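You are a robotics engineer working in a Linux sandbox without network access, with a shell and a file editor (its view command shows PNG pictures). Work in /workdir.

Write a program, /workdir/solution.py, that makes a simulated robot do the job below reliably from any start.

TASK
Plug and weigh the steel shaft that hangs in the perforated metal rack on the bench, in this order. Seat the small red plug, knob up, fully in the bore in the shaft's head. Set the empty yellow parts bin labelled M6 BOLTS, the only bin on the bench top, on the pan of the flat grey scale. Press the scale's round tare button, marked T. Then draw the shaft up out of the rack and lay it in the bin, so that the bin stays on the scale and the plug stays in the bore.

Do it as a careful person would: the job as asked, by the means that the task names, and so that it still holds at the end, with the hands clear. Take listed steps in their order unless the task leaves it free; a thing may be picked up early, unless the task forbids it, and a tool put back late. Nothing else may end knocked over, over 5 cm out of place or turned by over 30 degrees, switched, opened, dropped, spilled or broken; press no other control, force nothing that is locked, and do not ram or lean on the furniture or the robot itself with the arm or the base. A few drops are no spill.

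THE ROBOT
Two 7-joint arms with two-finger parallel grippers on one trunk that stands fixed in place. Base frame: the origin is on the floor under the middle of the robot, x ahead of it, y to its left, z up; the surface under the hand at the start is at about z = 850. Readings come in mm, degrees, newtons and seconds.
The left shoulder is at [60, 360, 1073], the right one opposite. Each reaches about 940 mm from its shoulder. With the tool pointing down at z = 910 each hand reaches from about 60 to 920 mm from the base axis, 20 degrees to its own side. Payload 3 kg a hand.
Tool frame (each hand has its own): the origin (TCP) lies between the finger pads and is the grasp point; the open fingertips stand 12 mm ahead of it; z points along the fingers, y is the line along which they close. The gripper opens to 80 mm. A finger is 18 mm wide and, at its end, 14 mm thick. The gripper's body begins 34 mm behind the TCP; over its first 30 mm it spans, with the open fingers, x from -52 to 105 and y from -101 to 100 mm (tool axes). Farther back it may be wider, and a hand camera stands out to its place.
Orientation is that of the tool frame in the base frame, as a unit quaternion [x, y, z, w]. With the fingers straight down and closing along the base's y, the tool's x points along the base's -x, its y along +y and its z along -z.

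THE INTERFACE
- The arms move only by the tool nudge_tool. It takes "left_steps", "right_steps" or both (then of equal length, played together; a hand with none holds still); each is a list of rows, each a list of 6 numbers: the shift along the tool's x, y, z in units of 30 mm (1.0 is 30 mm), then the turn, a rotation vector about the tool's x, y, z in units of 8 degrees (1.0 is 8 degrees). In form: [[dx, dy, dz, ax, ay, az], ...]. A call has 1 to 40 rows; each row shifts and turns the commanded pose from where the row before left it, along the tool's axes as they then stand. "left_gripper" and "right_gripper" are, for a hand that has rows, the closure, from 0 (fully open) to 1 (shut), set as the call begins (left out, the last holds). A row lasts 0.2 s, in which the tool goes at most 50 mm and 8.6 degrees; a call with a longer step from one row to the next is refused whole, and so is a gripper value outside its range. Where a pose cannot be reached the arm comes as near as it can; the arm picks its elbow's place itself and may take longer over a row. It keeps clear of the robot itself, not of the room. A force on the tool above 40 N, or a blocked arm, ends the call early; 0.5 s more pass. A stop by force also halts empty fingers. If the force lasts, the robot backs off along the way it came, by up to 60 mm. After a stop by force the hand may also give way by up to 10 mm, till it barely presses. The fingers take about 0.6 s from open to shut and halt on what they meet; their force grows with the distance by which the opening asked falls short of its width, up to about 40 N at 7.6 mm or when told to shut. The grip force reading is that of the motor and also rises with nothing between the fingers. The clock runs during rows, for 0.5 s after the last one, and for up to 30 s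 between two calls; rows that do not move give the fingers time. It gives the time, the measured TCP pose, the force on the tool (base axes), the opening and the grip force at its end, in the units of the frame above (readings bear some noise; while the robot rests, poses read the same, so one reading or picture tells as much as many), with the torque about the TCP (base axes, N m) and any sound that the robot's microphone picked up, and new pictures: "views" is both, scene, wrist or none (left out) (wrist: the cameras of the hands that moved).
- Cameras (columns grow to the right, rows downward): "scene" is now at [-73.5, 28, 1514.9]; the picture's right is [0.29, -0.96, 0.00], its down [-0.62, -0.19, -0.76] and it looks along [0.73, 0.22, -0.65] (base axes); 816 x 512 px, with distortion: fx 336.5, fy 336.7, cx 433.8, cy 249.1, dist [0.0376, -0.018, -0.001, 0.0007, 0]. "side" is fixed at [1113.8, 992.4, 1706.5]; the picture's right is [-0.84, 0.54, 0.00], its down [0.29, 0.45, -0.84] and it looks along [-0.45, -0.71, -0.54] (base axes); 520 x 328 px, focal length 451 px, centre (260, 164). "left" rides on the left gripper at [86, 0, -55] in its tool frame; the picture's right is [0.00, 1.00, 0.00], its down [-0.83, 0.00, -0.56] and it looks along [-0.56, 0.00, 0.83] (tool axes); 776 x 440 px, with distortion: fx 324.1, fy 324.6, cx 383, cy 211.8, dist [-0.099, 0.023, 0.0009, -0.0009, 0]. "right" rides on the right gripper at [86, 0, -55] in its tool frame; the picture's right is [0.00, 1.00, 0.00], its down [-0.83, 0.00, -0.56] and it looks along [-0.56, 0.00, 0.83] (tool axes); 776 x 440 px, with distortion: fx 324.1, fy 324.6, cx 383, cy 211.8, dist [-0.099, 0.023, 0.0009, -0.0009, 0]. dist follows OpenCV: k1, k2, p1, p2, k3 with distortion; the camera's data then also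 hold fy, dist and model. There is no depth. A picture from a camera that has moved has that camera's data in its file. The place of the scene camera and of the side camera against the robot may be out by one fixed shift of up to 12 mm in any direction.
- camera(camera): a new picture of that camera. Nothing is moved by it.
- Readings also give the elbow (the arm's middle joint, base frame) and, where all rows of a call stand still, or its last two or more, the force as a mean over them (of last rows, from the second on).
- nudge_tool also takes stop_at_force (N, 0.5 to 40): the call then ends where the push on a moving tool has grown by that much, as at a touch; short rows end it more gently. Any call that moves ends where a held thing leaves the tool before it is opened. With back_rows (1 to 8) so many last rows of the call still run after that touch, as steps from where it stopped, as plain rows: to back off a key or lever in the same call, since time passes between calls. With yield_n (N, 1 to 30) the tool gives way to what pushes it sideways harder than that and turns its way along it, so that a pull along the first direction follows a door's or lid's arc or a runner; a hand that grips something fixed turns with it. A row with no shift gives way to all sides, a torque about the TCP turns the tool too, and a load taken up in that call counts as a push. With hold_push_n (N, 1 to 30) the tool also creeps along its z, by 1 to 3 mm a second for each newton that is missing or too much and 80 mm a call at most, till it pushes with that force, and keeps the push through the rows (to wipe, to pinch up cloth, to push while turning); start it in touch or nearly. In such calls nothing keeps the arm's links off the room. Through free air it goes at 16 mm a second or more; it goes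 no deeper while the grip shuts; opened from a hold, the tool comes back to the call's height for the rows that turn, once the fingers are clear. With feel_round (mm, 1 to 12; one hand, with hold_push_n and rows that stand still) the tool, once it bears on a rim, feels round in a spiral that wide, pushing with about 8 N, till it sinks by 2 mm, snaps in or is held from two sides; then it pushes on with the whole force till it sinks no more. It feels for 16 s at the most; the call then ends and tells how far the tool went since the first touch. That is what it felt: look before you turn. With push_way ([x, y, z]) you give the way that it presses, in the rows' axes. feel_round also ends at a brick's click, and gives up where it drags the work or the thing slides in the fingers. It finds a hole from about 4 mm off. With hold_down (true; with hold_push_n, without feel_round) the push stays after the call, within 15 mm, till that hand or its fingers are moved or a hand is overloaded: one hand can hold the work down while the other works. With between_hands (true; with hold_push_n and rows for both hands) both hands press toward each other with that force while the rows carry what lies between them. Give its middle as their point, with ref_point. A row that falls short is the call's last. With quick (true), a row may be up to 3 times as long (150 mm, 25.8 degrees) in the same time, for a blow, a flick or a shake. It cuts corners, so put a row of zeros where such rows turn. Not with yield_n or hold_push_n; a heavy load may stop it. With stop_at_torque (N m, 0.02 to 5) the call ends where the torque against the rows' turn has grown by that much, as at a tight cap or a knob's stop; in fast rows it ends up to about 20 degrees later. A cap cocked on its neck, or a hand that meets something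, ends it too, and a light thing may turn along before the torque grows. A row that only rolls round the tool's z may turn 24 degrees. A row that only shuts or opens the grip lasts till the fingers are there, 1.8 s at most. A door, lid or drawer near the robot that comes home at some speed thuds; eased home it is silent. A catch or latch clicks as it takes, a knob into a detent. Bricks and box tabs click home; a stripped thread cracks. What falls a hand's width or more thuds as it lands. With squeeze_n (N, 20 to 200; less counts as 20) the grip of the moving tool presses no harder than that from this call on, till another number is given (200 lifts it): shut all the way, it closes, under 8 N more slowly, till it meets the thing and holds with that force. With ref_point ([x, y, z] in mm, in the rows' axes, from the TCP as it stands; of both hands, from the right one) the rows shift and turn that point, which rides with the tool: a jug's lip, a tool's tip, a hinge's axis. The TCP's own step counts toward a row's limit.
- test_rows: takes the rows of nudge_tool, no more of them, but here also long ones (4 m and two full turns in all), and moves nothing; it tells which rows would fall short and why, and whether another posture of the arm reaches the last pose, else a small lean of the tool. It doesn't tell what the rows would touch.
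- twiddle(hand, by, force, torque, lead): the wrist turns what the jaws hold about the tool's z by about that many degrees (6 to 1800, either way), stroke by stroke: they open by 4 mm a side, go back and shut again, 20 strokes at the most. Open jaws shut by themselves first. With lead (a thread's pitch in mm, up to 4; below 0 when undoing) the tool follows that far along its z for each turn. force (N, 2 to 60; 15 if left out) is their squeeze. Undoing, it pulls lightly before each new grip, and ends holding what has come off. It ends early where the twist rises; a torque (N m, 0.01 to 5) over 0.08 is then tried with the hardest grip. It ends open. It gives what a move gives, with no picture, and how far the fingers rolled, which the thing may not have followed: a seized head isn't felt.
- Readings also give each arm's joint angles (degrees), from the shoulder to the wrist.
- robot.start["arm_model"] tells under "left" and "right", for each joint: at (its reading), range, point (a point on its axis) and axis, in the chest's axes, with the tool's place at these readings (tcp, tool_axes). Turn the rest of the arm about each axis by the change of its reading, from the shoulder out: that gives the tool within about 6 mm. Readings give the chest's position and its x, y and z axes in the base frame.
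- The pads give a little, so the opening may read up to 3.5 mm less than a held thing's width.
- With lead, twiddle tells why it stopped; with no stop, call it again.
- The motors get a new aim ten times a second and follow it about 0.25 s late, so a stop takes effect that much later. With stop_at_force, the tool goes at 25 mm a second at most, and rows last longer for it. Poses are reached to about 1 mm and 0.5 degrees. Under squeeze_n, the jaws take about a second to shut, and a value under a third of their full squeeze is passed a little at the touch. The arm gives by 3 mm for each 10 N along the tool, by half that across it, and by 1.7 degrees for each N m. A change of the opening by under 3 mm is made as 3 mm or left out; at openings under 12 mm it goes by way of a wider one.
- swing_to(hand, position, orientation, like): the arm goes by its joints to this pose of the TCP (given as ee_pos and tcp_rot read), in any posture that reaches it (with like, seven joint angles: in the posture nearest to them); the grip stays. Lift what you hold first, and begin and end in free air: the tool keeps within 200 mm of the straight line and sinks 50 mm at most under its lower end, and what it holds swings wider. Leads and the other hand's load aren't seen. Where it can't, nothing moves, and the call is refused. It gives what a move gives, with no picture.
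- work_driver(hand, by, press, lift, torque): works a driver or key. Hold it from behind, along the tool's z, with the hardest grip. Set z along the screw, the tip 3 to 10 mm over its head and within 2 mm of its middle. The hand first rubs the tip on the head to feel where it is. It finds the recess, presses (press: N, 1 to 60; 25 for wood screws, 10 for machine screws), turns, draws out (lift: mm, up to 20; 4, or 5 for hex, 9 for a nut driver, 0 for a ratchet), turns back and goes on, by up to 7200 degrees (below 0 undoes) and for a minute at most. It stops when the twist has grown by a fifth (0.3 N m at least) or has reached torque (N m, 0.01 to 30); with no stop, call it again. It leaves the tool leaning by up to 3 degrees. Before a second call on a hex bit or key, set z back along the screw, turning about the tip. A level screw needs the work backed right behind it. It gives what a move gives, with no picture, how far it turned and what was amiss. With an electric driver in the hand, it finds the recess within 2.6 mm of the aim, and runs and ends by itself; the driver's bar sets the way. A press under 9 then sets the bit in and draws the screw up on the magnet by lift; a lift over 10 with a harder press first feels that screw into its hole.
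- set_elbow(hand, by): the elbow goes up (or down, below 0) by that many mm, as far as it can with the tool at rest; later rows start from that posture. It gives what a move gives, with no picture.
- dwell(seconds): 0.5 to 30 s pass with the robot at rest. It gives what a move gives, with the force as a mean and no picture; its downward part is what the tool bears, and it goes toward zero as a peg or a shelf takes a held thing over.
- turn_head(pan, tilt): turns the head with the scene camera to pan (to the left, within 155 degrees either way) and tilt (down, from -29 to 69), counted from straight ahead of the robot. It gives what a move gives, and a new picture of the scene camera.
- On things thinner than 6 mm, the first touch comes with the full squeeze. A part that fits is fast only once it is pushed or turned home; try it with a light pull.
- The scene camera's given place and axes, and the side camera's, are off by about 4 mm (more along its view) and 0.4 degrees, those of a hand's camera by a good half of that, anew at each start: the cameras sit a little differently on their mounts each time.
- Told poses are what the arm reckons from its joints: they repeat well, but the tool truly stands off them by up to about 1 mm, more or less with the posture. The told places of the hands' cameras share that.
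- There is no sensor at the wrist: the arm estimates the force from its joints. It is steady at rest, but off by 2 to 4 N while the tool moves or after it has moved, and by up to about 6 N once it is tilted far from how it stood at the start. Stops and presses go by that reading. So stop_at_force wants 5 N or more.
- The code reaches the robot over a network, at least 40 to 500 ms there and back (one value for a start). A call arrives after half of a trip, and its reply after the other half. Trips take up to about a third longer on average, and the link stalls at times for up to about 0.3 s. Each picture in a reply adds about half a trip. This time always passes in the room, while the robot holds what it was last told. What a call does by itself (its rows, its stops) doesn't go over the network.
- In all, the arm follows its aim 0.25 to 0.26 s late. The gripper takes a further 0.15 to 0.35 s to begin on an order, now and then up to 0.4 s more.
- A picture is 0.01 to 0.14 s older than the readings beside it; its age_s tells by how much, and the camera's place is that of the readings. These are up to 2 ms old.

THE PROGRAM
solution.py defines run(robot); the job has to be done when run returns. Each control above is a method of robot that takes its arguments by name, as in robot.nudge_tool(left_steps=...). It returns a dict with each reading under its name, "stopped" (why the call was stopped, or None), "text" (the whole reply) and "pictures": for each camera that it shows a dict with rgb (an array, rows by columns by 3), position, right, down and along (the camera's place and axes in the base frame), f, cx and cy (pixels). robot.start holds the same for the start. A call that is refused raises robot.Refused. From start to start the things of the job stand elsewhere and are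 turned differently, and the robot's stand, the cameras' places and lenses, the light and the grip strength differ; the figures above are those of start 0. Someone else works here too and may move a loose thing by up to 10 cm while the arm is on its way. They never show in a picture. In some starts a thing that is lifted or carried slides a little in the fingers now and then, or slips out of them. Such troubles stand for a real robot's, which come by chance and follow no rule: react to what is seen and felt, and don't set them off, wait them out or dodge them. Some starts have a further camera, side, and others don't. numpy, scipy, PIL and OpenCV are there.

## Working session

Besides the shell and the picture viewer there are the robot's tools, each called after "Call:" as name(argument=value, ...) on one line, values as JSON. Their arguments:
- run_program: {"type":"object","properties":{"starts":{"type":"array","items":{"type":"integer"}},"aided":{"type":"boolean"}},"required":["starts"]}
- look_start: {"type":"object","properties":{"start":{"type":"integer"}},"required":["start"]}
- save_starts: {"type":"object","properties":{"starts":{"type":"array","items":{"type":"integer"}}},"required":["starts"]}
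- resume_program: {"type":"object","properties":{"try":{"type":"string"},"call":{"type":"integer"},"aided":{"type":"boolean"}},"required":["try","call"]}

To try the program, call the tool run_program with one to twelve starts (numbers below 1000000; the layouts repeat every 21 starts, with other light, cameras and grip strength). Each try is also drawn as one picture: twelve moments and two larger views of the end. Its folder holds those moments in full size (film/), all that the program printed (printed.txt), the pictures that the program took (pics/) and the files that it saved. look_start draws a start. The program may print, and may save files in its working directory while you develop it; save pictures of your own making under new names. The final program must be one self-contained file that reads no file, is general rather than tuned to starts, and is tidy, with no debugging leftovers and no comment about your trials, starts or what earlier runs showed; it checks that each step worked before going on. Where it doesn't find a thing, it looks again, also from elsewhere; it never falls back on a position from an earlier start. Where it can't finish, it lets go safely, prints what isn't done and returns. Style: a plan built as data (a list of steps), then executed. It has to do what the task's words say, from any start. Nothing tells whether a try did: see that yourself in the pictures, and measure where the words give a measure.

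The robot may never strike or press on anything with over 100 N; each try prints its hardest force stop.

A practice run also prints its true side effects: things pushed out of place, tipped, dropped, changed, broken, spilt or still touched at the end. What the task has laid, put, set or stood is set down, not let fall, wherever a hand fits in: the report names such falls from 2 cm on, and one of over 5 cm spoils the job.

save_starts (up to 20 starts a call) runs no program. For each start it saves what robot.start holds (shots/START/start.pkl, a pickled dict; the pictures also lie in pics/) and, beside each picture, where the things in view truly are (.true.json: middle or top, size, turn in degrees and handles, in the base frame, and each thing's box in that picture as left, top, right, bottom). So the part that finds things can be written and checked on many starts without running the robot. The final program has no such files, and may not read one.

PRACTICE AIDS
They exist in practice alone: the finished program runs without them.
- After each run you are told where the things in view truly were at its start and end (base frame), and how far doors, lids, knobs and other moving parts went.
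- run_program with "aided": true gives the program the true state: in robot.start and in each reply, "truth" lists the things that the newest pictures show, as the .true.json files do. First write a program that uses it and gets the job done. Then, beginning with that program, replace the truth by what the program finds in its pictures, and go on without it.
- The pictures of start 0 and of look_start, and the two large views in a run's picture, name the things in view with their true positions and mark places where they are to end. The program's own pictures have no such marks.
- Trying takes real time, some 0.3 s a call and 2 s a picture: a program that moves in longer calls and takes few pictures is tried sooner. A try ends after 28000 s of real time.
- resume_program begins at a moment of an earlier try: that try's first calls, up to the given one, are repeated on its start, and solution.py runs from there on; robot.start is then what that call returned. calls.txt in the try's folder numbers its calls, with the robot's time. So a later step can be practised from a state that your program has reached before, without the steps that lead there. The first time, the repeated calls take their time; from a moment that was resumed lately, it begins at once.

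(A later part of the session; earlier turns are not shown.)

View /tmp/m.png

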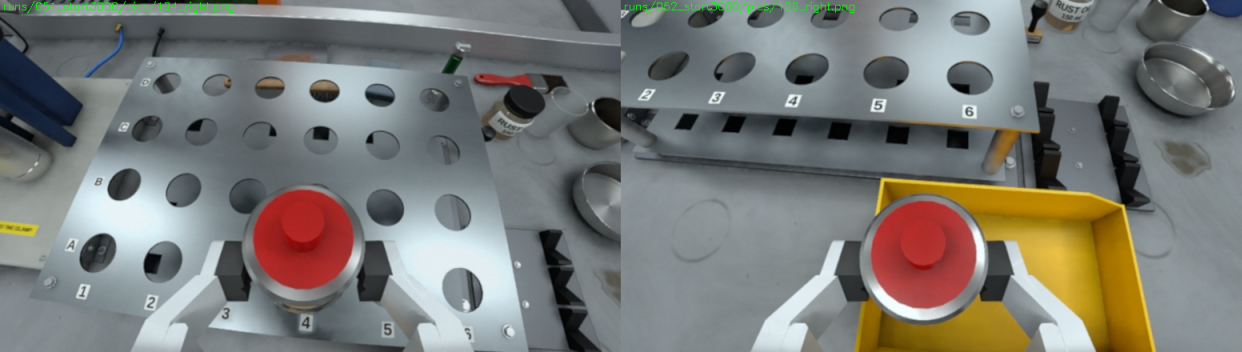

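```bash
cd /workdir && cat src/4_job.py
```

```text
# ----------------------------------------------------------------------- job

# The choices in moving a thing; angles are headings or leans.
PlugMove = namedtuple("PlugMove", "hold pick goal put lean steep slant", defaults=[0])
BinMove = namedtuple("BinMove", "wall spin tilt goal sweep under_way higher")
ShaftMove = namedtuple("ShaftMove", "azimuth spin early")

# Openings that tell of a good hold.
KNOB_GAP, FLANGE_GAP, WALL_GAP, HEAD_GAP = (8, 15), (8, 45), (1, 8), (39, 48)
STEM_GAP = (23, 28)             # where the knob should be, it tells that the plug stands upside down
EMPTY_GAP = 1.0
PLUG_OPENING = 50.0
OVER_SCALE = 19.0               # a hold on the very top of a lying plug, which clears the scale's edge
HAND_ROOM = 150.0               # what a hand may need beside the plug
NOUGHT_WIDTH = (22, 35)         # of "0 g" on the display
COCKED = 12.0                   # how far the plug leans while its edge finds the bore
SHAFT_HOLD = 164.0              # from the shaft's tip to where its head is gripped
TIP_REST = -85.0                # where along the bin the tip is to lie


def knob_hold(tilt, spin):
    """The tool in the plug's frame: on the knob, the fingertips just clear of the flange."""
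    tips = 12 * math.cos(math.radians(tilt)) + 9 * math.sin(math.radians(tilt))
    return Pose(Z * (KNOB[0] + tips + 1.5), pointing(0, tilt, spin))


def flange_hold(lean, aside, tilt, spin, back=6):
    """The tool in the frame of a lying plug: across its flange, the fingertips clear of what it lies on."""
    axes = turn(Y, -lean) @ pointing(aside, tilt, spin)
    return Pose(Z * PLUG_WAIST - back * axes[:, 2], axes)


def cocked_plug(side, slide, height, share):
    """The plug in the bore's frame, leaning to one side and slid toward it."""
    return Pose(np.array([0, side * slide, height]), turn(X, -side * share * COCKED))


def bin_hold(move):
    """The tool in the bin's frame: on the middle of its left (1), right (-1) or back (0) wall."""
    at = [-5, move.wall * (BIN_WIDE - WALL) / 2] if move.wall else [(WALL - BIN_LONG) / 2, 0]
    return Pose(np.r_[at, BIN_HIGH - 16], pointing(0 if move.wall else 90, move.tilt, move.spin))


def shaft_hold(move):
    """The tool in the frame of the shaft's tip: on the head, clear of the plug."""
    return Pose(np.array([-2.5, 0, SHAFT_HOLD]), pointing(0, 60, move.spin))


class Job:
    """What is known of the bench, and the skills and checks of which the plan is made."""

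    def __init__(self, robot):
        self.body = Body(robot)
        self.rack = self.bore = self.scale = self.bin = self.plug = None
        self.holding = None         # the hand that has something in it
        self.trail = []             # the way by which that thing has come
        self.route = None           # the last one that was begun
        self.gaze = np.array(robot.start["head pan, tilt"], float)
        self.head_view = None

    # -- the room

    def blocks(self, *without):
        """What the arms keep off. The bench beside the rack counts as taken: by machines left, by tools right."""
        (deep, wide), bench = RACK_HALF, BENCH - RACK_TOP
        blocks = {
            "bench": block(self.rack, (-deep - STRIP - 20, -1500, -500), (600, 1500, bench)),
            "plate": block(self.rack, (-deep - 5, -wide - 5, -12), (deep, wide + 5, 0)),
            "base": block(self.rack, (-deep - 8, -wide - 5, bench), (deep, wide + 5, bench + 35)),
            "inside": block(self.rack, (-deep + 35, -wide, bench), (deep, wide, 0)),
            "left post": block(self.rack, (-deep + 5, wide - 35, bench), (deep, wide + 5, 0)),
            "right post": block(self.rack, (-deep + 5, -wide - 5, bench), (deep, 35 - wide, 0)),
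            "machines": block(self.rack, (-deep - 15, wide + 40, bench), (600, 1200, 500)),
            "tools": block(self.rack, (-deep - 15, -1200, bench), (600, -wide, bench + 42)),
            "jars": block(self.rack, (-deep + 150, -1200, bench), (600, -wide, bench + 130)),
            "shaft": block(self.bore, (-24, -24, -48), (24, 24, 18)) if self.bore else
            block(self.rack, (-deep, -wide, 0), (deep, wide, 50)),
            "scale": self.scale and Block(self.scale.then(level(*SCALE_MIDDLE)), np.r_[SCALE_HALF, 3]),
            "bin": self.bin and self.bin_block()}
        return [item for name, item in blocks.items() if item and name not in without]

    def bin_block(self):
        return block(self.bin, BIN_SOLID.min(0), BIN_SOLID.max(0))

    def bin_walls(self):
        x, y = BIN_LONG / 2, BIN_WIDE / 2
        return [block(self.bin, *corners) for corners in (
            [(-x, -y, 0), (WALL - x, y, BIN_HIGH)], [(x - WALL, -y, 0), (x, y, LIP_HIGH)],
            [(-x, -y, 0), (x - 20, WALL - y, BIN_HIGH)], [(-x, y - WALL, 0), (x - 20, y, BIN_HIGH)])]

    def in_bin(self, point):
        return bool(self.bin) and (abs(self.bin.local(point)[:2]) < [BIN_LONG / 2, BIN_WIDE / 2]).all()

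    def ground(self, point):
        """The height of the scale or the bench under a point."""
        on_scale = self.scale and (abs(self.scale.local(point) - SCALE_MIDDLE)[:2] < SCALE_HALF).all()
        return PAN_TOP if on_scale else BENCH

    def floor(self, point):
        """The height of whatever a small thing would rest on under a point."""
        if self.bore and length((point - self.bore.at)[:2]) < HEAD_RADIUS + STEM[2] and point[2] > HEAD_TOP - 10:
            return HEAD_TOP
        if (abs(self.rack.local(point)[:2]) < RACK_HALF).all() and point[2] > RACK_TOP - 40:
            return RACK_TOP
        return self.bin.at[2] + WALL if self.in_bin(point) else self.ground(point)

    def strip(self):
        """The middle of the free bench in front of the rack."""
        return self.rack.then(level(-RACK_HALF[0] - STRIP / 2, 0, BENCH - RACK_TOP))

    def travel(self, hand, joints):
        other = self.body.arms[other_hand(hand)]
        self.body.travel(hand, joints, other.parked_blocks + (self.blocks() if self.rack else []))

    def park(self, hand, azimuth=0.0):
        parked = self.body.arms[hand].parked(azimuth)
        if abs(self.body.joints(hand) - parked)[:6].max() > 10:
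            self.travel(hand, parked)

    def begin(self, route):
        """Bring a route's hand to where the route begins, with the other one out of the way."""
        self.route = route
        other = self.body.arms[other_hand(route.hand)]
        trail = np.concatenate([pose.place(HAND_BALLS[:, :3]) for pose in route.way])
        nearest = min(trail, key=lambda point: length(point - other.shoulder))
        self.park(other_hand(route.hand), other.bearing(nearest) if length(nearest - other.shoulder) < 300 else 0)
        self.travel(route.hand, route.joints)
        if len(route.way) > 1 and not self.body.can_follow(route.hand, route.way):
            raise Setback(f"the {route.hand} arm cannot go the way that was chosen")

    def shun_route(self):
        """Have the next attempt go about it in another way, if there is one."""
        if self.route:
            self.body.shunned.append(self.route)

    def grasp(self, hand, gaps, name):
        self.body.grip(hand, 0)
        self.trail = [self.body.pose(hand)]
        self.check_hold(hand, gaps, name)

    def carry(self, hand, way, gaps, name, **options):
        """Move with a thing in the hand, and make sure that it is still there."""
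        self.trail += way
        try:
            self.body.move(hand, way, **options)
        finally:
            self.check_hold(hand, gaps, name)

    def check_hold(self, hand, gaps, name):
        self.holding = hand if self.body.gap(hand) > EMPTY_GAP else None
        if not gaps[0] < self.body.gap(hand) < gaps[1]:
            raise Setback(f"the fingers have no good hold of the {name}")

    def release(self, hand, gap):
        self.body.grip(hand, gap)
        self.holding = None

    def rise(self, hand, by):
        """Go straight up, however far the arm's aim has sunk into what it pressed on."""
        self.body.follow(hand, [self.body.pose(hand).shifted(by * Z)], 30, 8)

    def make_safe(self):
        """Put what is held back the way it came, and lift low hands clear."""
        hand = self.holding
        if hand and self.body.grip(hand, 0) > EMPTY_GAP:        # fingers that lost a thing may still be closing
            trail = along(self.trail, 25, 6)
            reached = np.argmin([apart(pose, self.body.pose(hand)) for pose in trail])
            self.body.follow(hand, trail[reached:0:-1], 25, 8, stop_at_force=20)
            self.body.settle(hand, [trail[0].shifted(-4 * Z)], 7)
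            self.release(hand, min(self.body.gap(hand) + 25, OPENING))
        self.holding = None
        for hand in SIDE:
            height = self.body.pose(hand).at[2]
            if height < HEAD_TOP + 50:
                self.rise(hand, min(HEAD_TOP + 60 - height, 130))

    # -- looking

    def inspect(self, point, distance, finder, facing=None, hands=tuple(SIDE)):
        """What a finder makes of a close picture of a point, taken by whichever hand is best placed."""
        options, blocks = [], self.blocks()
        for hand, spin, lean in itertools.product(hands, (0, 180), (10, 25)):
            ahead = self.body.arms[hand].bearing(point) if facing is None else facing
            for aside in (0, 28, -28, 60, -60) if facing is None else (0, 25, -25):
                pose = looking_at(point, pointing(ahead + aside, lean + (34 if spin else -34), spin), distance)
                if room_to(blocks, pose.place(FINGER_BALLS[:, :3]), FINGER_BALLS[:, 3]) > 4:
                    options.append(Option(hand, [pose], abs(aside) / 100 + lean / 20, None))
        route = self.body.choose(options, blocks)
        if route is None:
            return None
        self.begin(route)
        found = finder(self.body.picture(route.hand))
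        if found is None:
            self.shun_route()
        return found

    def overview(self, pan=0, tilt=0):
        self.hands_clear()
        return self.body.head_picture(*(self.gaze + (pan, tilt)))

    def views(self):
        """Pictures of the bench, from more and more places."""
        yield self.head_view or self.overview()
        for azimuth, (hand, arm) in itertools.product((0, 50, -35), self.body.arms.items()):
            self.park(other_hand(hand))
            self.travel(hand, arm.folded(azimuth * SIDE[hand], 0))
            yield self.body.picture(hand)
        for pan, tilt in ((-35, 0), (35, 0), (0, 20), (0, -15)):
            yield self.overview(pan, tilt)

    def search(self, name, finder):
        for picture in self.views():
            found = finder(picture)
            if found:
                return found
        raise Setback(f"the {name} is not to be seen")

    def locate(self, name, known, spots, close_up):
        """A thing as it is seen from close by: where it was, or wherever a search shows something like it."""
        def confirmed(picture):
            return next(filter(None, map(close_up, filter(None, spots(picture)))), None)

        return known and close_up(known) or self.search(name, confirmed)

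    def survey(self):
        """Find the rack and the bin roughly, and the shaft's bore and the scale from close by."""
        self.head_view = first = self.overview()
        try:
            self.rack, heads = self.search("rack", self.rack_and_heads)
            self.scale = self.search("scale", self.scale_on_strip)
            self.bin = self.search("bin", lambda picture: find_bin(picture, self.ground))
        finally:
            self.head_view = None
        self.view_bore(heads)
        self.view_display()
        self.plug = next(iter(self.plug_spots(first)), None)

    @staticmethod
    def rack_and_heads(picture):
        rack = find_rack(picture)
        return rack and (rack, likely_heads(picture, rack))

    def scale_on_strip(self, picture):
        return find_scale(picture, self.strip(), (STRIP / 2 + 40, 800), 1.5)

    def view_bore(self, heads):
        """Look into the likely heads till one shows the bore, and place the rack by the hole under that."""
        for head in heads[:6]:
            self.bore = self.inspect(head, 240, partial(find_bore, near=head, within=150))
            if self.bore:
                error = min((self.bore.at - hole for hole in self.rack.place(RACK_HOLES)), key=length)
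                self.rack = self.rack.shifted(error * [1, 1, 0])
                return
        raise Setback("the shaft's bore is not to be seen")

    def view_display(self):
        """Look down on the display from its front, and place the scale by that; gives the width of the writing."""
        def close_up(scale):
            def read(picture):
                seen = find_scale(picture, scale.then(level(*DISPLAY_AT)), (140, 190), 3.5)
                return seen and (seen, text_width(picture, seen))

            return self.inspect(scale.place(DISPLAY_AT), 260, read, scale.yaw)

        self.scale, width = self.locate("scale", self.scale, lambda picture: [self.scale_on_strip(picture)], close_up)
        return width

    def view_bin(self, hands=tuple(SIDE)):
        """Look down into the bin, and place it by that."""
        def close_up(known):
            return self.inspect(known.at + 40 * Z, 350, partial(find_bin, floor=self.ground, known=known), hands=hands)

        self.bin = self.locate("bin", self.bin, lambda picture: [find_bin(picture, self.ground)], close_up)

    # -- the plug

    def plug_spots(self, picture):
        """Where on the bench or the rack there is something red of the plug's size, the likeliest first."""
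        spots = []
        for blob in picture.red_blobs():
            z = RACK_TOP
            for _ in range(3):
                point = picture.on_level(blob.middle, z + 17)[0]
                z = self.floor(point)
            if self.bore and length(picture.on_level(blob.middle, HEAD_TOP + 5)[0] - self.bore.at) < 45:
                point, z = self.bore.at + Z, HEAD_TOP - STEM[1]
            depth, aside, _ = self.strip().local(point)
            if 300 < blob.area * picture.grain(point) ** 2 < 2200 and -160 < depth < 300 and abs(aside) < 1000:
                spots.append((abs(depth), level(*point[:2], z)))
        return [spot for _, spot in sorted(spots, key=lambda pair: pair[0])]

    def plug_in(self, picture, known, within=130):
        on_shaft = length((known.at - self.bore.at)[:2]) < within and find_plug_on_shaft(picture, self.bore.at)
        return on_shaft or find_loose_plug(picture, known, within, self.floor)

    def knob_is_up(self):
        return self.plug.lean < (IN_MOUTH + ON_STEM) / 2

    def plug_is_askew(self):
        return self.knob_is_up() and self.plug.lean > 1

    def view_plug(self):
        def close_up(spot):
            return self.inspect(spot.at + 17 * Z, 230, partial(self.plug_in, known=spot))

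        known, self.plug = self.plug, None
        self.plug = self.locate("plug", known, lambda picture: self.plug_spots(picture)[:2], close_up)
< truncated lines 309-475 >
...):
                return bore.then(cocked_plug(side, slide, height, share)).then(grasp)

            def foot():
                return bore.local(body.pose(hand).then(grasp.inverse()).at)[2]

            def press_along(*way):
                body.follow(hand, way, 1, 1.2, hold_push_n=6, push_way=(-Z @ body.pose(hand).axes).tolist())
                self.check_hold(hand, KNOB_GAP, "plug")

            self.carry(hand, [offered(-4, 12, 1)], KNOB_GAP, "plug", step=10, swing=4, within=1.5)
            body.feel(hand, [offered(-4, -6, 1)], 5, step=2)
            rim = np.clip(foot(), 0, 7)
            press_along(offered(2.5, foot(), 1))
            press_along(offered(1.5, foot(), 0.5), offered(0.5, foot(), 0))
            if foot() < rim - 6:
                body.feel(hand, [body.pose(hand).shifted(-18 * Z)], 20, step=3)
                if foot() < rim + 4 - STEM[1]:
                    return
            elif 1.5 < foot() < 9:      # it stands on the head, so it has slid by that much
                hold = hold.shifted(foot() * Z)
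            self.rise(hand, 14 - foot())
        raise Setback("the plug did not enter the bore")

    def plug_is_seated(self):
        """A last look from just above, which also gives the best place for the bore."""
        if length((self.plug.at - self.bore.at)[:2]) > 12:
            return False
        seen = find_plug_on_shaft(self.body.picture(self.route.hand), self.bore.at)
        if seen is None or seen.at[2] > HEAD_TOP - STEM[1] + 1:
            return False
        self.bore = seen.shifted(STEM[1] * Z)
        return True

    # -- the bin

    def bin_way(self, move):
        """From above the bin, by the grip and a low carry that turns it clear of the rack, to above its goal.

        It turns by `under_way` before it travels and by the rest of `sweep` after; with None, as it travels."""
        start, goal = self.rack.inverse().then(self.bin), self.rack.inverse().then(move.goal)
        height = max(start.at[2] + 20, PAN_TOP + 16 - RACK_TOP) + move.higher
        stations = [(0, 0), (0.8, move.sweep), (1, move.sweep)] if move.under_way is None else \
            [(0, 0), (0, move.under_way), (1, move.under_way), (1, move.sweep)]
        path = [level(*start.at[:2], height, start.yaw)]
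        for first, second in zip(stations, stations[1:]):
            for share, angle in np.linspace(first, second, 2 + int(abs(second[1] - first[1]) / 15)):
                x, y, _ = start.at + share * (goal.at - start.at)
                reach = (BIN_SOLID @ turn(Z, start.yaw + angle)[0]).max()
                path.append(level(min(x, -RACK_HALF[0] - 36 - reach), y, height, start.yaw + angle))
        path += [level(*goal.at[:2], height, goal.yaw), goal.shifted(16 * Z)]
        path = [pose for pose, following in zip(path, [*path[1:], goal]) if apart(pose, following) > 0.1]
        poses = [self.bin.shifted(130 * Z), self.bin.shifted(55 * Z), self.bin,
                 *(self.rack.then(pose) for pose in path), move.goal, move.goal.shifted(130 * Z)]
        return [pose.then(bin_hold(move)) for pose in poses]

    def bin_options(self, goals, plain):
        """The ways to bring the bin to one of some goals: the plain ones, or all."""
        walls, tilts, heights = ((1, -1), [0], [0]) if plain else ((1, -1, 0), (0, 15, -15), (0, 35))
        crosswise = [] if plain else [wrap(self.rack.yaw + yaw - self.bin.yaw) for yaw in (0, 180)]
        for wall, spin, tilt, higher, (goal, cost) in itertools.product(walls, (0, 180), tilts, heights, goals):
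            short = wrap(goal.yaw - self.bin.yaw)
            cost += abs(tilt) / 8 + higher / 10 + 8 * (wall == 0)
            for sweep in (short, short - math.copysign(360, short)):
                for under_way in (None, 0, sweep, *crosswise):
                    turning = abs(sweep) if under_way is None else 20 + abs(under_way) + abs(sweep - under_way)
                    if abs(sweep) < 230 and turning < 260:
                        move = BinMove(wall, spin, tilt, goal, sweep, under_way, higher)
                        way = self.bin_way(move)
                        yield from (Option(hand, way, cost + turning / 30, move) for hand in SIDE)

    def bin_goals(self):
        return [self.scale.then(level(*BIN_AT, lip)) for lip in (90, -90)]

    def bin_route(self):
        """Onto the pan, across it, with the lip where the shaft can be laid over it; else turned part way."""
        goals = [(goal, -lay.score) for goal in self.bin_goals() for lay in [self.shaft_route(goal)] if lay]
        aside = self.scale.local(self.bin.at)[1]
        y = self.strip().local(self.scale.place([0, math.copysign(max(abs(aside), 210), aside), 0]))[1]
        part_way = [(self.strip().then(level(-25, y, 0, yaw)), 0) for yaw in (0, 180)]
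        part_way = [pair for pair in part_way if apart(pair[0], self.bin) > 40]
        for stage, plain in itertools.product((goals, part_way), (True, False)):
            route = self.body.choose(list(self.bin_options(stage, plain)), self.blocks("bin"), 8 if plain else 4)
            if route:
                return route
        raise Setback("no arm can take the bin")

    def room_route(self):
        """High enough to clear the plug, and along the bench away from it and from the scale."""
        strip, side = self.strip(), math.copysign(1, self.scale.local(self.bin.at)[1])
        nearest = max(side * strip.local(thing.at)[1] for thing in (self.plug, self.scale))
        goals = []
        for (extra, cost), yaw in itertools.product(((90, 0), (20, 6)), (self.bin.yaw - strip.yaw, 0, 180)):
            reach = abs(BIN_SOLID @ turn(Z, yaw)[1]).max()
            goals.append((strip.then(level(-25, side * (nearest + HAND_ROOM + extra + reach), 0, yaw)), cost))
        options = [option for option in self.bin_options(goals, False) if option.choice.higher]
        return self.body.choose(options, self.blocks("bin"))

    def place_bin(self):
        self.view_display()
        self.view_bin()
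        self.move_bin(self.bin_route())

    def move_bin(self, route):
        hand, move = route.hand, route.choice
        _, hover, grip, *path, put, above = route.way
        self.begin(route)
        self.body.move(hand, [hover], gap=60)
        seen = refit_bin(self.body.picture(hand), self.bin)
        if seen is None or not close_to(seen.then(bin_hold(move)), grip, (40, 12, 6)):
            raise Setback("the bin is not where it was")
        self.body.move(hand, [grip.shifted(35 * Z)], within=2)
        if self.body.feel(hand, [grip], 8)["stopped"]:
            raise Setback("the fingers met something on their way down to the bin's wall")
        self.grasp(hand, WALL_GAP, "bin")
        try:
            self.carry(hand, path, WALL_GAP, "bin", step=30, within=2)
            self.body.settle(hand, [put.shifted(-8 * Z)], 6)
            self.release(hand, 36)
        finally:
            if not self.holding:
                left = self.body.pose(hand).then(bin_hold(move).inverse())
                self.bin = level(*left.at[:2], self.ground(left.at), left.yaw)
        self.rise(hand, 45)
        self.body.move(hand, [above])

    def bin_is_on_pan(self):
        self.view_bin()
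        return self.bin_is_centred(1)

    def bin_is_centred(self, slack):
        return any(close_to(self.bin, goal, slack * np.array([16, 9, 5])) for goal in self.bin_goals())

    # -- the tare button

    def tare_way(self, axes):
        """Shut fingers come down on the button with their lowest edge."""
        edge = np.array([math.copysign(9, -axes[2, 0]), 0, 12])
        touch = Pose(self.scale.place(BUTTON_AT - 2 * X) - axes @ edge, axes)
        return [touch.shifted(self.scale.axes @ [-10, 0, 110]), touch.shifted(10 * Z), touch.shifted(-10 * Z)]

    def press_tare(self):
        if self.view_display() is None:
            raise Setback("the scale's display cannot be read")
        if not self.bin_is_centred(1.6):
            raise Setback("the bin does not stand on the pan", Job.place_bin)
        aims = [(pointing(self.scale.yaw + aside, tilt, spin), abs(aside) / 5 + abs(tilt - 30) / 10)
                for aside, tilt, spin in itertools.product((0, 8, -8), (22, 28, 35, 45), (0, 180))]
        options = [Option(hand, self.tare_way(axes), cost, None) for hand in SIDE for axes, cost in aims]
        route = self.body.choose(options, self.blocks("scale"))
        if route is None:
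            raise Setback("the bin leaves no room at the tare button", Job.place_bin)
        hand, (above, near, pressed) = route.hand, route.way
        self.begin(route)
        self.body.move(hand, [near], gap=0, within=2)
        self.body.feel(hand, [pressed], 9, step=1.5)
        self.rise(hand, 25)
        self.body.move(hand, [above])
        self.body.grip(hand, OPENING)

    def scale_is_tared(self):
        """With the bin on it, the display shows a lone nought."""
        width = self.view_display()
        return width is not None and NOUGHT_WIDTH[0] < width < NOUGHT_WIDTH[1]

    # -- the shaft

    def shaft_draw(self, move):
        """To the head, and up with it till the tip is clear of the rack."""
        grip = level(*(self.bore.at - SHAFT_LENGTH * Z), move.azimuth).then(shaft_hold(move))
        back = -grip.axes[:, 2]
        return [grip.shifted(75 * back + 45 * Z), grip.shifted(35 * back), grip,
                grip.shifted((RACK_TOP + 16 - HEAD_TOP + SHAFT_LENGTH) * Z)]

    def shaft_pose(self, move, bin_pose, lean, rise):
        """The tool with the shaft's tip `rise` above the bin's floor, and its head leaning toward the lip."""
        roll = wrap(move.azimuth - bin_pose.yaw) * (1 - move.early) * max(1 - lean / 50, 0)
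        edge = np.array([TIP_REST + min(rise, 20), -10 * (bin_pose.axes[:, 1] @ self.rack.axes[:, 0]), WALL + rise])
        tip = Pose(edge, turn(Y, lean)).then(level(-TIP_RADIUS, 0, 0, roll))
        return bin_pose.then(tip).then(shaft_hold(move))

    def shaft_route(self, bin_pose):
        options = []
        for (hand, arm), spin, aside, early in itertools.product(
                self.body.arms.items(), (180, 0), range(-60, 76, 15), (0, 0.5, 1)):
            move = ShaftMove(arm.bearing(self.bore.at) + aside * SIDE[hand], spin, early)
            if abs(wrap(move.azimuth - bin_pose.yaw)) < 170:
                way = [*self.shaft_draw(move), self.shaft_pose(move, bin_pose, 0, RACK_TOP + 13 - PAN_TOP),
                       *(self.shaft_pose(move, bin_pose, lean, 0) for lean in (0, 10, 20, 30, 40, 50, 66, 82))]
                options.append(Option(hand, [*way, way[-1].shifted(150 * Z)], 3 * (spin == 0) + early, move))
        low_bin = block(bin_pose, BIN_SOLID.min(0), BIN_SOLID.max(0) * [1, 1, 0.4])
        return self.body.choose(options, [*self.blocks("bin", "shaft"), low_bin])

    def lay_shaft(self):
        route = self.shaft_route(self.bin)
        if route is None:
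            raise Setback("no arm can lay the shaft in the bin where it stands", Job.place_bin)
        hand, move = route.hand, route.choice
        self.view_bin([hand])
        if not self.bin_is_centred(2):
            raise Setback("the bin no longer stands on the pan", Job.place_bin)
        self.begin(route)
        if not red_blobs_near(self.body.picture(hand), self.bore.at + 6 * Z, 14, (150, 1300)):
            if self.inspect(self.bore.at, 240, partial(find_bore, near=self.bore.at, within=20)):
                raise Setback("the plug is no longer in the bore", Job.seat_plug)
            if self.shaft_is_in_bin():
                return
            raise Setback("the plugged shaft is neither in the rack nor in the bin")
        _, near, grip, drawn = self.shaft_draw(move)
        self.body.move(hand, [near], gap=OPENING, within=1.5)
        if self.body.feel(hand, [grip], 8)["stopped"]:
            self.body.move(hand, [near])
            raise Setback("the hand met something on its way to the shaft's head")
        self.grasp(hand, HEAD_GAP, "shaft")
        self.carry(hand, [drawn], HEAD_GAP, "shaft", step=30)
        self.carry(hand, [self.shaft_pose(move, self.bin, 0, rise) for rise in (RACK_TOP + 13 - PAN_TOP, 30)],
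                   HEAD_GAP, "shaft")
        upright = self.shaft_pose(move, self.bin, 0, 0)
        self.carry(hand, [upright.shifted(12 * Z)], HEAD_GAP, "shaft")
        self.body.settle(hand, [upright.shifted(-8 * Z)], 7)
        self.check_hold(hand, HEAD_GAP, "shaft")
        slid = self.body.pose(hand).at[2] - upright.at[2]

        def leaning(lean):
            shaft = turn(self.bin.axes[:, 1], lean) @ Z
            return self.shaft_pose(move, self.bin, lean, 0).shifted(slid * shaft + 3 * Z)

        self.trail = [leaning(lean) for lean in range(80, -1, -5)]      # the safe way out now leads on, not back
        self.carry(hand, [leaning(lean) for lean in range(0, 71, 5)], HEAD_GAP, "shaft", step=20, swing=6)
        self.body.settle(hand, [leaning(lean) for lean in (74, 78, 82)], 8)
        self.release(hand, 56)
        self.rise(hand, 60)
        self.rise(hand, 100)

    def shaft_is_in_bin(self):
        """The plug lies in the bin with its stem out of sight, and the bin, still on the pan, is weighed as loaded."""
        self.view_bin()
        plugged = shows_laid_plug(self.body.picture(self.route.hand), self.bin)
        width = self.view_display()
        return plugged and self.bin_is_centred(3) and width is not None and width > NOUGHT_WIDTH[1]

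    def hands_clear(self):
        for hand in SIDE:
            self.park(hand)


Step = namedtuple("Step", "name act check tries")

PLAN = [
    Step("clear the view", Job.hands_clear, None, 2),
    Step("find the things", Job.survey, None, 2),
    Step("seat the plug in the shaft's bore", Job.seat_plug, Job.plug_is_seated, 20),
    Step("set the bin on the scale", Job.place_bin, Job.bin_is_on_pan, 14),
    Step("press the tare button", Job.press_tare, Job.scale_is_tared, 5),
    Step("lay the shaft in the bin", Job.lay_shaft, Job.shaft_is_in_bin, 12),
    Step("draw the hands clear", Job.hands_clear, None, 2),
]


def attempt(job, index):
    """Try a step once, and give the one to go on with: the next, the same again or one that has come undone."""
    step = PLAN[index]
    try:
        step.act(job)
        return index + 1 if step.check is None or step.check(job) else index
    except Setback as setback:
        print(f"{step.name}: {setback}")
        job.shun_route()
        with suppress(Setback):
            job.make_safe()
        return [other.act for other in PLAN].index(setback.undone) if setback.undone else index


def run(robot):
    job, index = Job(robot), 0
    tries = [step.tries for step in PLAN]
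    while index < len(PLAN) and tries[index]:
        tries[index] -= 1
        index = attempt(job, index)
    if index < len(PLAN):
        with suppress(Setback):
            job.hands_clear()
        print("Not done:", "; ".join(step.name for step in PLAN[index:-1]) or PLAN[-1].name)
    else:
        print("Done.")
```

```bash
cd /workdir && cat src/1_head.py && cat src/3_motion.py
```

```text
"""Plug a steel shaft, tare a bin on the scale and lay the shaft in that bin.

All lengths are in mm and all angles in degrees, in the robot's base frame.
"""
import itertools
import math
from collections import namedtuple
from contextlib import suppress
from functools import partial

import cv2
import numpy as np
from scipy import ndimage
from scipy.optimize import least_squares
from scipy.spatial.transform import Rotation

# ---------------------------------------------------------------- dimensions

BENCH = 850.0                   # height of the bench top
STRIP = 275.0                   # depth of the free bench in front of the rack

RACK_TOP = BENCH + 140
RACK_HALF = np.array([180.0, 260.0])
RACK_HOLES = np.array([[83.3 * (i - 1.5), 80.0 * (j - 2.5), 0.0]
                       for i in range(4) for j in range(6)])
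HOLE_RADIUS = 22.0

HEAD_TOP = RACK_TOP + 48        # top of the hanging shaft
HEAD_RADIUS = 22.0
BORE_RADIUS = 14.0
SHAFT_LENGTH = 180.0
TIP_RADIUS = 8.5

# Sections of the plug from its foot up: (from, to, radius).
STEM, FLANGE, KNOB = (0, 16.5, 13), (16.5, 19.5, 17), (19.5, 34, 6.2)
PLUG_WAIST = 18.0               # the middle of the flange
ON_STEM, ON_KNOB = 76.0, 126.5  # how far a plug leans when it lies on its side
TIPPING = 100.0                 # from this lean it sinks onto its stem
UPSIDE_DOWN = 180.0
IN_MOUTH = 35.0                 # how far it leans when it has caught in the bore's mouth
CAUGHT_AT = 9.5                 # where its axis then crosses the bore's

BIN_LONG, BIN_WIDE, BIN_HIGH = 243.0, 150.0, 87.0
LIP_HIGH, LIP_LONG, WALL = 57.0, 52.0, 3.0

PAN_TOP = BENCH + 18
SCALE_HALF = np.array([110.0, 85.0])
DISPLAY_HALF = np.array([12.0, 30.0])
# In the scale's frame: origin in the middle of the pan, x away from the display.
SCALE_MIDDLE = np.array([-18.0, 0.0, 0.0])
DISPLAY_AT = np.array([-104.0, 0.0, 0.0])
BUTTON_AT = np.array([-104.0, -55.0, 3.0])
BIN_AT = np.array([10.0, 0.0, 0.0])             # leaves the hand room at the button

CAMERA_AT = np.array([86.0, 0.0, -55.0])        # in the tool frame
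CAMERA_ALONG = np.array([-0.56, 0.0, 0.83])
HEIGHT_DOUBT = 18.0                             # of a height told by a thing's size in one picture
OPENING = 80.0
SIDE = {"left": 1, "right": -1}

# ------------------------------------------------------------------ geometry

X, Y, Z = np.eye(3)


class Pose(namedtuple("Pose", "at axes")):
    """A position and a rotation matrix."""

    def place(self, local):
        return self.at + np.asarray(local, float) @ self.axes.T

    def local(self, points):
        return (np.asarray(points, float) - self.at) @ self.axes

    def shifted(self, by):
        return Pose(self.at + by, self.axes)

    def then(self, inner):
        """The pose of something that stands at `inner` in this frame."""
        return Pose(self.place(inner.at), self.axes @ inner.axes)

    def inverse(self):
        return Pose(-self.at @ self.axes, self.axes.T)

    @property
    def yaw(self):
        return wrap(heading(self.axes[:, 1]) - 90)

    @property
    def lean(self):
        return math.degrees(math.acos(np.clip(self.axes[2, 2], -1, 1)))


def turn(axis, angle):
    return cv2.Rodrigues(np.asarray(axis, float) * math.radians(angle))[0]


def turn_between(first, second):
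    """Rotation vector, in degrees and in the first frame, that leads to the second."""
    return Rotation.from_matrix(first.T @ second).as_rotvec(degrees=True)


def heading(vector):
    return math.degrees(math.atan2(vector[1], vector[0]))


def wrap(angle):
    return (angle + 180) % 360 - 180


def length(vector):
    return float(np.linalg.norm(vector))


def apart(first, second):
    """How far two poses are from each other, with each degree counted as a millimetre."""
    return length(first.at - second.at) + length(turn_between(first.axes, second.axes))


def close_to(pose, goal, limits):
    """Whether a level pose is off from a goal by less than the limits: along the goal's x, its y, and in yaw."""
    return (abs(np.r_[goal.local(pose.at)[:2], wrap(pose.yaw - goal.yaw)]) < limits).all()


def level(x, y, z, yaw=0.0):
    return Pose(np.array([x, y, z], float), turn(Z, yaw))


def pointing(azimuth, tilt, spin=0):
    """Tool axes with the fingers leaning from straight down toward an azimuth.

    With spin 0 the camera is on the low side of the hand, with 180 on top."""
    return turn(Z, azimuth) @ turn(Y, 180 - tilt) @ turn(Z, spin)


def looking_at(point, axes, distance):
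    """The tool pose at which the hand's camera has a point in the middle of its view."""
    return Pose(point - axes @ (CAMERA_AT + CAMERA_ALONG * distance), axes)


def between(first, second, step, swing):
    """Evenly spaced poses after the first one, up to the second."""
    spin = turn_between(first.axes, second.axes)
    count = max(1, math.ceil(length(second.at - first.at) / step), math.ceil(length(spin) / swing))
    return [Pose(first.at + (second.at - first.at) * k / count, first.axes @ turn(spin, k / count))
            for k in range(1, count + 1)]


def along(way, step, swing):
    """The poses of a way, with others put in so that no step is too long."""
    return way[:1] + [pose for first, second in zip(way, way[1:])
                      for pose in between(first, second, step, swing)]


def round_solid(low, high, radius):
    angles = np.linspace(0, 2 * math.pi, 32, endpoint=False)
    ring = np.c_[np.cos(angles), np.sin(angles), np.zeros(32)]
    return np.r_[ring * radius + Z * low, ring * radius + Z * high]


PLUG_SOLIDS = [round_solid(*section) for section in (FLANGE, KNOB, STEM)]
SHUT_FINGERS = [np.array(list(itertools.product((-9, 9), (5.5 * side, 20 * side), (-10, 12)))) for side in (-1, 1)]
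# The bin's frame: origin in the middle of its underside, x toward the low lip.
BIN_SOLID = np.array([[x, side * BIN_WIDE / 2, z] for side in (-1, 1) for x, z in (
    (-BIN_LONG / 2, 0), (-BIN_LONG / 2, BIN_HIGH), (BIN_LONG / 2 - LIP_LONG, BIN_HIGH),
    (BIN_LONG / 2, LIP_HIGH), (BIN_LONG / 2, 0))])


# ------------------------------------------------------------ reach and room

Block = namedtuple("Block", "pose half padding", defaults=[0])
Option = namedtuple("Option", "hand way cost choice")
Route = namedtuple("Route", "hand way choice joints score")

# The hand as balls in the tool frame: x, y, z, radius.
HAND_BALLS = np.array([[x, y, -34, 0] for x in (-30, 30) for y in np.linspace(-101, 101, 9)]
                      + [[0, y, -66, 32] for y in np.linspace(-72, 72, 5)]
                      + [[-42, 0, -60, 14], [-42, 0, -80, 14], [92, 0, -62, 24], [58, 0, -80, 12],
                         [0, 0, -125, 50], [0, 0, -175, 55], [0, 0, -235, 55]], float)
FINGER_BALLS = np.array([[0, y, 0, 16] for y in (-47, 0, 47)], float)
LINK_RADIUS = 72.0
MAST_AT = (-165, 0, 50)         # what carries the head, in the chest's frame
STRETCHED = 27.0                # the elbow's angle when the arm is straight


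def block(frame, low, high):
    low, high = np.array(low, float), np.array(high, float)
    return Block(Pose(frame.place((low + high) / 2), frame.axes), (high - low) / 2)


def room_to(blocks, centres, radii):
    """The least gap between some balls and some blocks, for each set of balls."""
    room = np.full(centres.shape[:-2], np.inf)
    for pose, half, padding in blocks:
        beyond = abs(pose.local(centres)) - half
        gaps = np.linalg.norm(np.maximum(beyond, 0), axis=-1) + np.minimum(beyond.max(-1), 0) - radii
        room = np.minimum(room, gaps.min(-1) - padding)
    return room


class Arm:
    """An arm's kinematics, worked out for many postures at once."""

    def __init__(self, start, hand):
        model = start["arm_model"][hand]
        chest = Pose(np.array(start["chest position"], float), np.array(start["chest axes"], float).T)
        self.rest = np.array(model["at"], float)
        self.low, self.high = np.array(model["range"], float).T
        self.low[3] = STRETCHED
        self.points = chest.place(model["point"])
        axes = np.array(model["axis"]) @ chest.axes.T
        self.axes = axes / np.linalg.norm(axes, axis=1, keepdims=True)
        tool_axes = Rotation.from_matrix(np.transpose(model["tool_axes"])).as_matrix()
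        self.tool = chest.then(Pose(np.array(model["tcp"]), tool_axes))
        self.side, self.shoulder = SIDE[hand], self.points[0]
        self.pan_sense = np.sign(self.axes[0, 2])
        self.roll_sense = np.sign(self.axes[6] @ self.tool.axes[:, 2])
        self.column = Block(level(*self.shoulder).shifted(-170 * Z), 170 * Z, 66)
        self.mast = Block(chest.then(level(*MAST_AT)), 450 * Z, 110)
        self.parked_blocks = [self.column._replace(padding=92),
                              Block(level(*self.shoulder).shifted(640 * Z), np.array([150, 150, 0]), 150)]

    def parked(self, azimuth):
        """The posture with the hand raised over the shoulder, which is narrowest toward the azimuth."""
        return np.array([self.pan_sense * azimuth, -45, 0, 80, 0, 87, 0], float)

    def folded(self, azimuth, roll):
        """The posture with the hand drawn in, high and pointing down."""
        return np.array([self.pan_sense * azimuth, -42, 0, 135, 0, 87, roll], float)

    def bearing(self, point):
        return heading(point - self.shoulder)

    def forward(self, joints):
        """Tool positions, tool axes, and a point and a direction for each joint."""
        spin, shift = np.tile(np.eye(3), (len(joints), 1, 1)), np.zeros((len(joints), 3))
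        points, axes = [], []
        for point, axis, angle in zip(self.points, self.axes, np.radians(joints - self.rest).T[..., None, None]):
            points.append(spin @ point + shift)
            axes.append(spin @ axis)
            cross = np.cross(np.eye(3), axis)
            spin = spin @ (np.eye(3) + np.sin(angle) * cross + (1 - np.cos(angle)) * (cross @ cross))
            shift = points[-1] - spin @ point
        return spin @ self.tool.at + shift, spin @ self.tool.axes, np.stack(points, 1), np.stack(axes, 1)

    def pose(self, joints):
        at, axes, _, _ = self.forward(joints[None])
        return Pose(at[0], axes[0])

    def solve(self, joints, at, axes, rounds):
        """The postures that reach these poses with the least motion, and by how much they miss."""
        for _ in range(rounds):
            now_at, now_axes, points, pivots = self.forward(joints)
            error = np.c_[(at - now_at) / 300, np.cross(now_axes, axes, axis=1).sum(2) / 2]
            rates = np.concatenate([np.cross(pivots, now_at[:, None] - points) / 300, pivots], 2)
            damped = rates.swapaxes(1, 2) @ rates + 1e-4 * np.eye(6)
            change = (rates @ np.linalg.solve(damped, error[..., None]))[..., 0]
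            change *= 0.4 / np.maximum(abs(change).max(1, keepdims=True), 0.4)
            joints = np.clip(joints + np.degrees(change), self.low, self.high)
        return joints, np.linalg.norm(at - now_at, axis=1) + 40 * np.linalg.norm(axes - now_axes, axis=(1, 2))

    def postures(self, at, axes, swivel):
        """Elbow-up postures for these poses, with the elbow swung aside by about `swivel`."""
        wrists = at - 200 * axes[..., 2] - self.shoulder
        joints = np.tile([0.0, 5, swivel, 100, 0, 75, 0], (len(at), 1))
        joints[:, 0] = self.pan_sense * np.degrees(np.arctan2(wrists[:, 1], wrists[:, 0])) - swivel
        rest = self.forward(joints)[1].swapaxes(1, 2) @ axes
        roll = np.degrees(np.arctan2(rest[:, 1, 0] - rest[:, 0, 1], rest[:, 0, 0] + rest[:, 1, 1]))
        middle = (self.low[6] + self.high[6]) / 2
        joints[:, 6] = middle + wrap(self.roll_sense * roll - middle)
        return self.solve(joints, at, axes, 14)

    def after(self, joints, way):
        """The posture at the end of a way that begins in this one."""
        for pose in along(way, 70, 14):
            joints = self.solve(joints[None], pose.at[None], pose.axes[None], 4)[0][0]
        return joints

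    def links(self, joints):
        """The middles of balls: one for the bulge beside the wrist, then the forearm from the elbow to the wrist."""
        _, _, points, axes = self.forward(joints)
        elbow, wrist = points[:, 3:4], points[:, 4:5]
        forearm = elbow + (wrist - elbow) * np.linspace(0, 1, 5)[:, None]
        return np.concatenate([wrist - 62 * self.side * axes[:, 5:6], forearm], 1)

    def room(self, joints, blocks, balls=HAND_BALLS):
        """The least gap between the arm and the blocks, its own column or the mast, for each posture."""
        at, axes, _, _ = self.forward(joints)
        centres = at[:, None] + balls[:, :3] @ axes.swapaxes(1, 2)
        return np.minimum(room_to([*blocks, self.column, self.mast], centres, balls[:, 3]),
                          room_to(blocks, self.links(joints), LINK_RADIUS))

    def drawn_in(self, joints):
        """The folded posture that faces the same way as this one."""
        return self.folded(self.bearing((self.links(joints[None])[0, -1] + self.pose(joints).at) / 2), joints[6])

    def detours(self, first, last, blocks):
        """The clearest ways from one posture to another, as lists of postures, the shortest first."""
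        here, there, pose = self.drawn_in(first), self.drawn_in(last), self.pose(first)
        detours = [[], [(first + last + here + there) / 4], [(first + here) / 2, (last + there) / 2],
                   [(here + there) / 2], [here], [there], [here, there], [here, self.folded(0, 0), there]]
        raised = self.after(first, [pose, pose.shifted(150 * Z)])
        detours += [[raised, *detour] for detour in detours]
        lacks = []
        for detour in detours:
            stations = [first, *detour, last]
            trail = np.concatenate([np.linspace(a, b, 25) for a, b in zip(stations, stations[1:])])
            room, at = self.room(trail, blocks, np.r_[HAND_BALLS, FINGER_BALLS]), self.forward(trail)[0]
            from_ends = [room[end] + 0.2 * np.linalg.norm(at - at[end], axis=1) for end in (0, -1)]
            lacks.append(max((np.minimum(np.minimum(*from_ends), 40) - room).max() - 3, 0))
        return [[*detours[k], last] for k in np.argsort(lacks, kind="stable") if lacks[k] < min(lacks) + 15]

    def judge(self, ways, blocks, swivel):
        """For each way the posture to begin it in, and how much it leaves to spare in the joints and in the room."""
        count = max(map(len, ways))
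        stations = [[way[min(k, len(way) - 1)] for way in ways] for k in range(count)]
        at, axes = (np.array([[pose[part] for pose in poses] for poses in stations]) for part in (0, 1))
        first, miss = self.postures(at[0], axes[0], swivel)
        joints, spare = first.copy(), np.where(miss < 2, np.inf, -np.inf)
        for k in range(count):
            live = np.flatnonzero(spare > 0)
            if not len(live):
                break
            after, miss = self.solve(joints[live], at[k, live], axes[k, live], 4)
            limits = np.minimum(after - self.low, self.high - after).min(1)
            jerk = abs(after - joints[live]).max(1)
            spare[live] = np.min([spare[live], limits, 45 - jerk, self.room(after, blocks)], 0)
            spare[live[miss >= 2]] = -1
            joints[live] = after
        return first, spare


# -------------------------------------------------------------------- motion

class Setback(Exception):
    """An attempt that did not come off; `undone` is the act of an earlier step that has to be done again."""

    def __init__(self, reason, undone=None):
        super().__init__(reason)
        self.undone = undone


class Refusal(Setback):
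    """A call that the robot would not carry out."""


def rows_through(poses):
    return np.reshape([np.r_[before.local(after.at) / 30, turn_between(before.axes, after.axes) / 8]
                       for before, after in zip(poses, poses[1:])], (-1, 6))


class Body:
    """The robot, moved by poses rather than rows."""

    def __init__(self, robot):
        self.robot = robot
        self.readings = dict(robot.start)
        self.arms = {hand: Arm(robot.start, hand) for hand in SIDE}
        self.shunned = []           # routes that led to a setback

    def call(self, control, **arguments):
        try:
            reply = getattr(self.robot, control)(**arguments)
        except self.robot.Refused as refusal:
            raise Refusal(f"{control} was refused: {refusal}") from refusal
        self.readings.update(reply)
        return reply

    def pose(self, hand):
        return Pose(np.array(self.readings[f"{hand}_ee_pos"], float),
                    Rotation.from_quat(self.readings[f"{hand}_tcp_rot"]).as_matrix())

    def joints(self, hand):
        return np.array(self.readings[f"{hand}_joint angles"], float)

    def gap(self, hand):
        return self.readings[f"{hand}_finger_gap"]

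    def picture(self, camera):
        return Picture(self.call("camera", camera=camera)["pictures"][camera])

    def head_picture(self, pan, tilt):
        return Picture(self.call("turn_head", pan=float(pan), tilt=float(tilt))["pictures"]["scene"])

    def nudge(self, hand, rows, gap=None, **options):
        options[f"{hand}_steps"] = np.asarray(rows, float).tolist()
        if gap is not None:
            options[f"{hand}_gripper"] = 1 - gap / OPENING
        return self.call("nudge_tool", **options)

    def grip(self, hand, gap):
        self.nudge(hand, np.zeros((5, 6)), gap)
        return self.gap(hand)

    def follow(self, hand, way, step, swing, **options):
        """Take the tool through some poses; the reply of the last call tells whether it was stopped."""
        rows = np.r_[rows_through(along([self.pose(hand), *way], step, swing)), np.zeros((1, 6))]
        for begin in range(0, len(rows), 40):
            reply = self.nudge(hand, rows[begin:begin + 40], **options)
            if reply["stopped"]:
                break
        return reply

    def move(self, hand, way, step=40, swing=8, within=6.0, **options):
        """A move through free air, which has to arrive."""
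        for _ in range(3):
            stopped = self.follow(hand, way, step, swing, **options)["stopped"]
            if stopped:
                raise Setback(stopped)
            way = way[-1:]
            miss = apart(self.pose(hand), way[0])
            if miss < within:
                return
        if miss > 6:
            raise Setback(f"the {hand} hand fell short of its aim")

    def feel(self, hand, way, force, step=5):
        """A slow move that ends at a touch, with the reply."""
        return self.follow(hand, way, step, 2, stop_at_force=force)

    def settle(self, hand, way, force):
        """Lower a load till it rests. The force reading wanders, so a touch is felt for twice."""
        if self.feel(hand, way, force, step=3)["stopped"]:
            self.feel(hand, way[-1:], force, step=2)

    def swing(self, hand, joints):
        """Go to a posture straight through the joints, in parts that keep the tool near a line."""
        arm, now = self.arms[hand], self.joints(hand)
        if abs(joints - now).max() < 1:
            return
        halfway = (now + joints) / 2
        begin, middle, end = arm.pose(now), arm.pose(halfway), arm.pose(joints)
        if length(middle.at - (begin.at + end.at) / 2) > 130 or middle.at[2] < min(begin.at[2], end.at[2]) - 30:
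            self.swing(hand, halfway)
        reply = self.call("swing_to", hand=hand, position=end.at.tolist(), like=joints.tolist(),
                          orientation=Rotation.from_matrix(end.axes).as_quat().tolist())
        if reply["stopped"]:
            raise Setback(reply["stopped"])

    def travel(self, hand, joints, blocks):
        """Take an empty hand to a posture round the blocks, by another way where the robot refuses one."""
        for rank in range(6):
            detours = self.arms[hand].detours(self.joints(hand), joints, blocks)
            with suppress(Refusal):
                for station in detours[rank % len(detours)]:
                    self.swing(hand, station)
                return
        raise Setback(f"the {hand} arm finds no way to its next posture")

    def choose(self, options, blocks, least=4.0):
        """The best of some options, by what it leaves to spare, its cost and how far off it begins."""
        best = None
        for hand, arm in self.arms.items():
            own = [option for option in options if option.hand == hand]
            ways = [along(option.way, 70, 14) for option in own]
            costs = [option.cost + 6 * sum(route.hand == hand and apart(route.way[0], option.way[0]) < 12
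                                           for route in self.shunned) for option in own]
            for swivel in (0, 35, -35) if own else ():
                first, spare = arm.judge(ways, blocks + self.arms[other_hand(hand)].parked_blocks, swivel)
                scores = np.minimum(spare, 22) - costs - abs(first - self.joints(hand)).max(1) / 60 - abs(swivel) / 20
                k = np.where(spare > least, scores, -np.inf).argmax()
                if spare[k] > least and (best is None or scores[k] > best.score):
                    best = Route(hand, own[k].way, own[k].choice, first[k], scores[k])
        return best

    def can_follow(self, hand, way):
        """Whether the robot itself finds a way in reach from where the hand is."""
        rows = rows_through([self.pose(hand), *way])
        return f"{hand} hand would fall short" not in self.call("test_rows", **{f"{hand}_steps": rows[:40].tolist()})


def other_hand(hand):
    return "left" if hand == "right" else "right"
```

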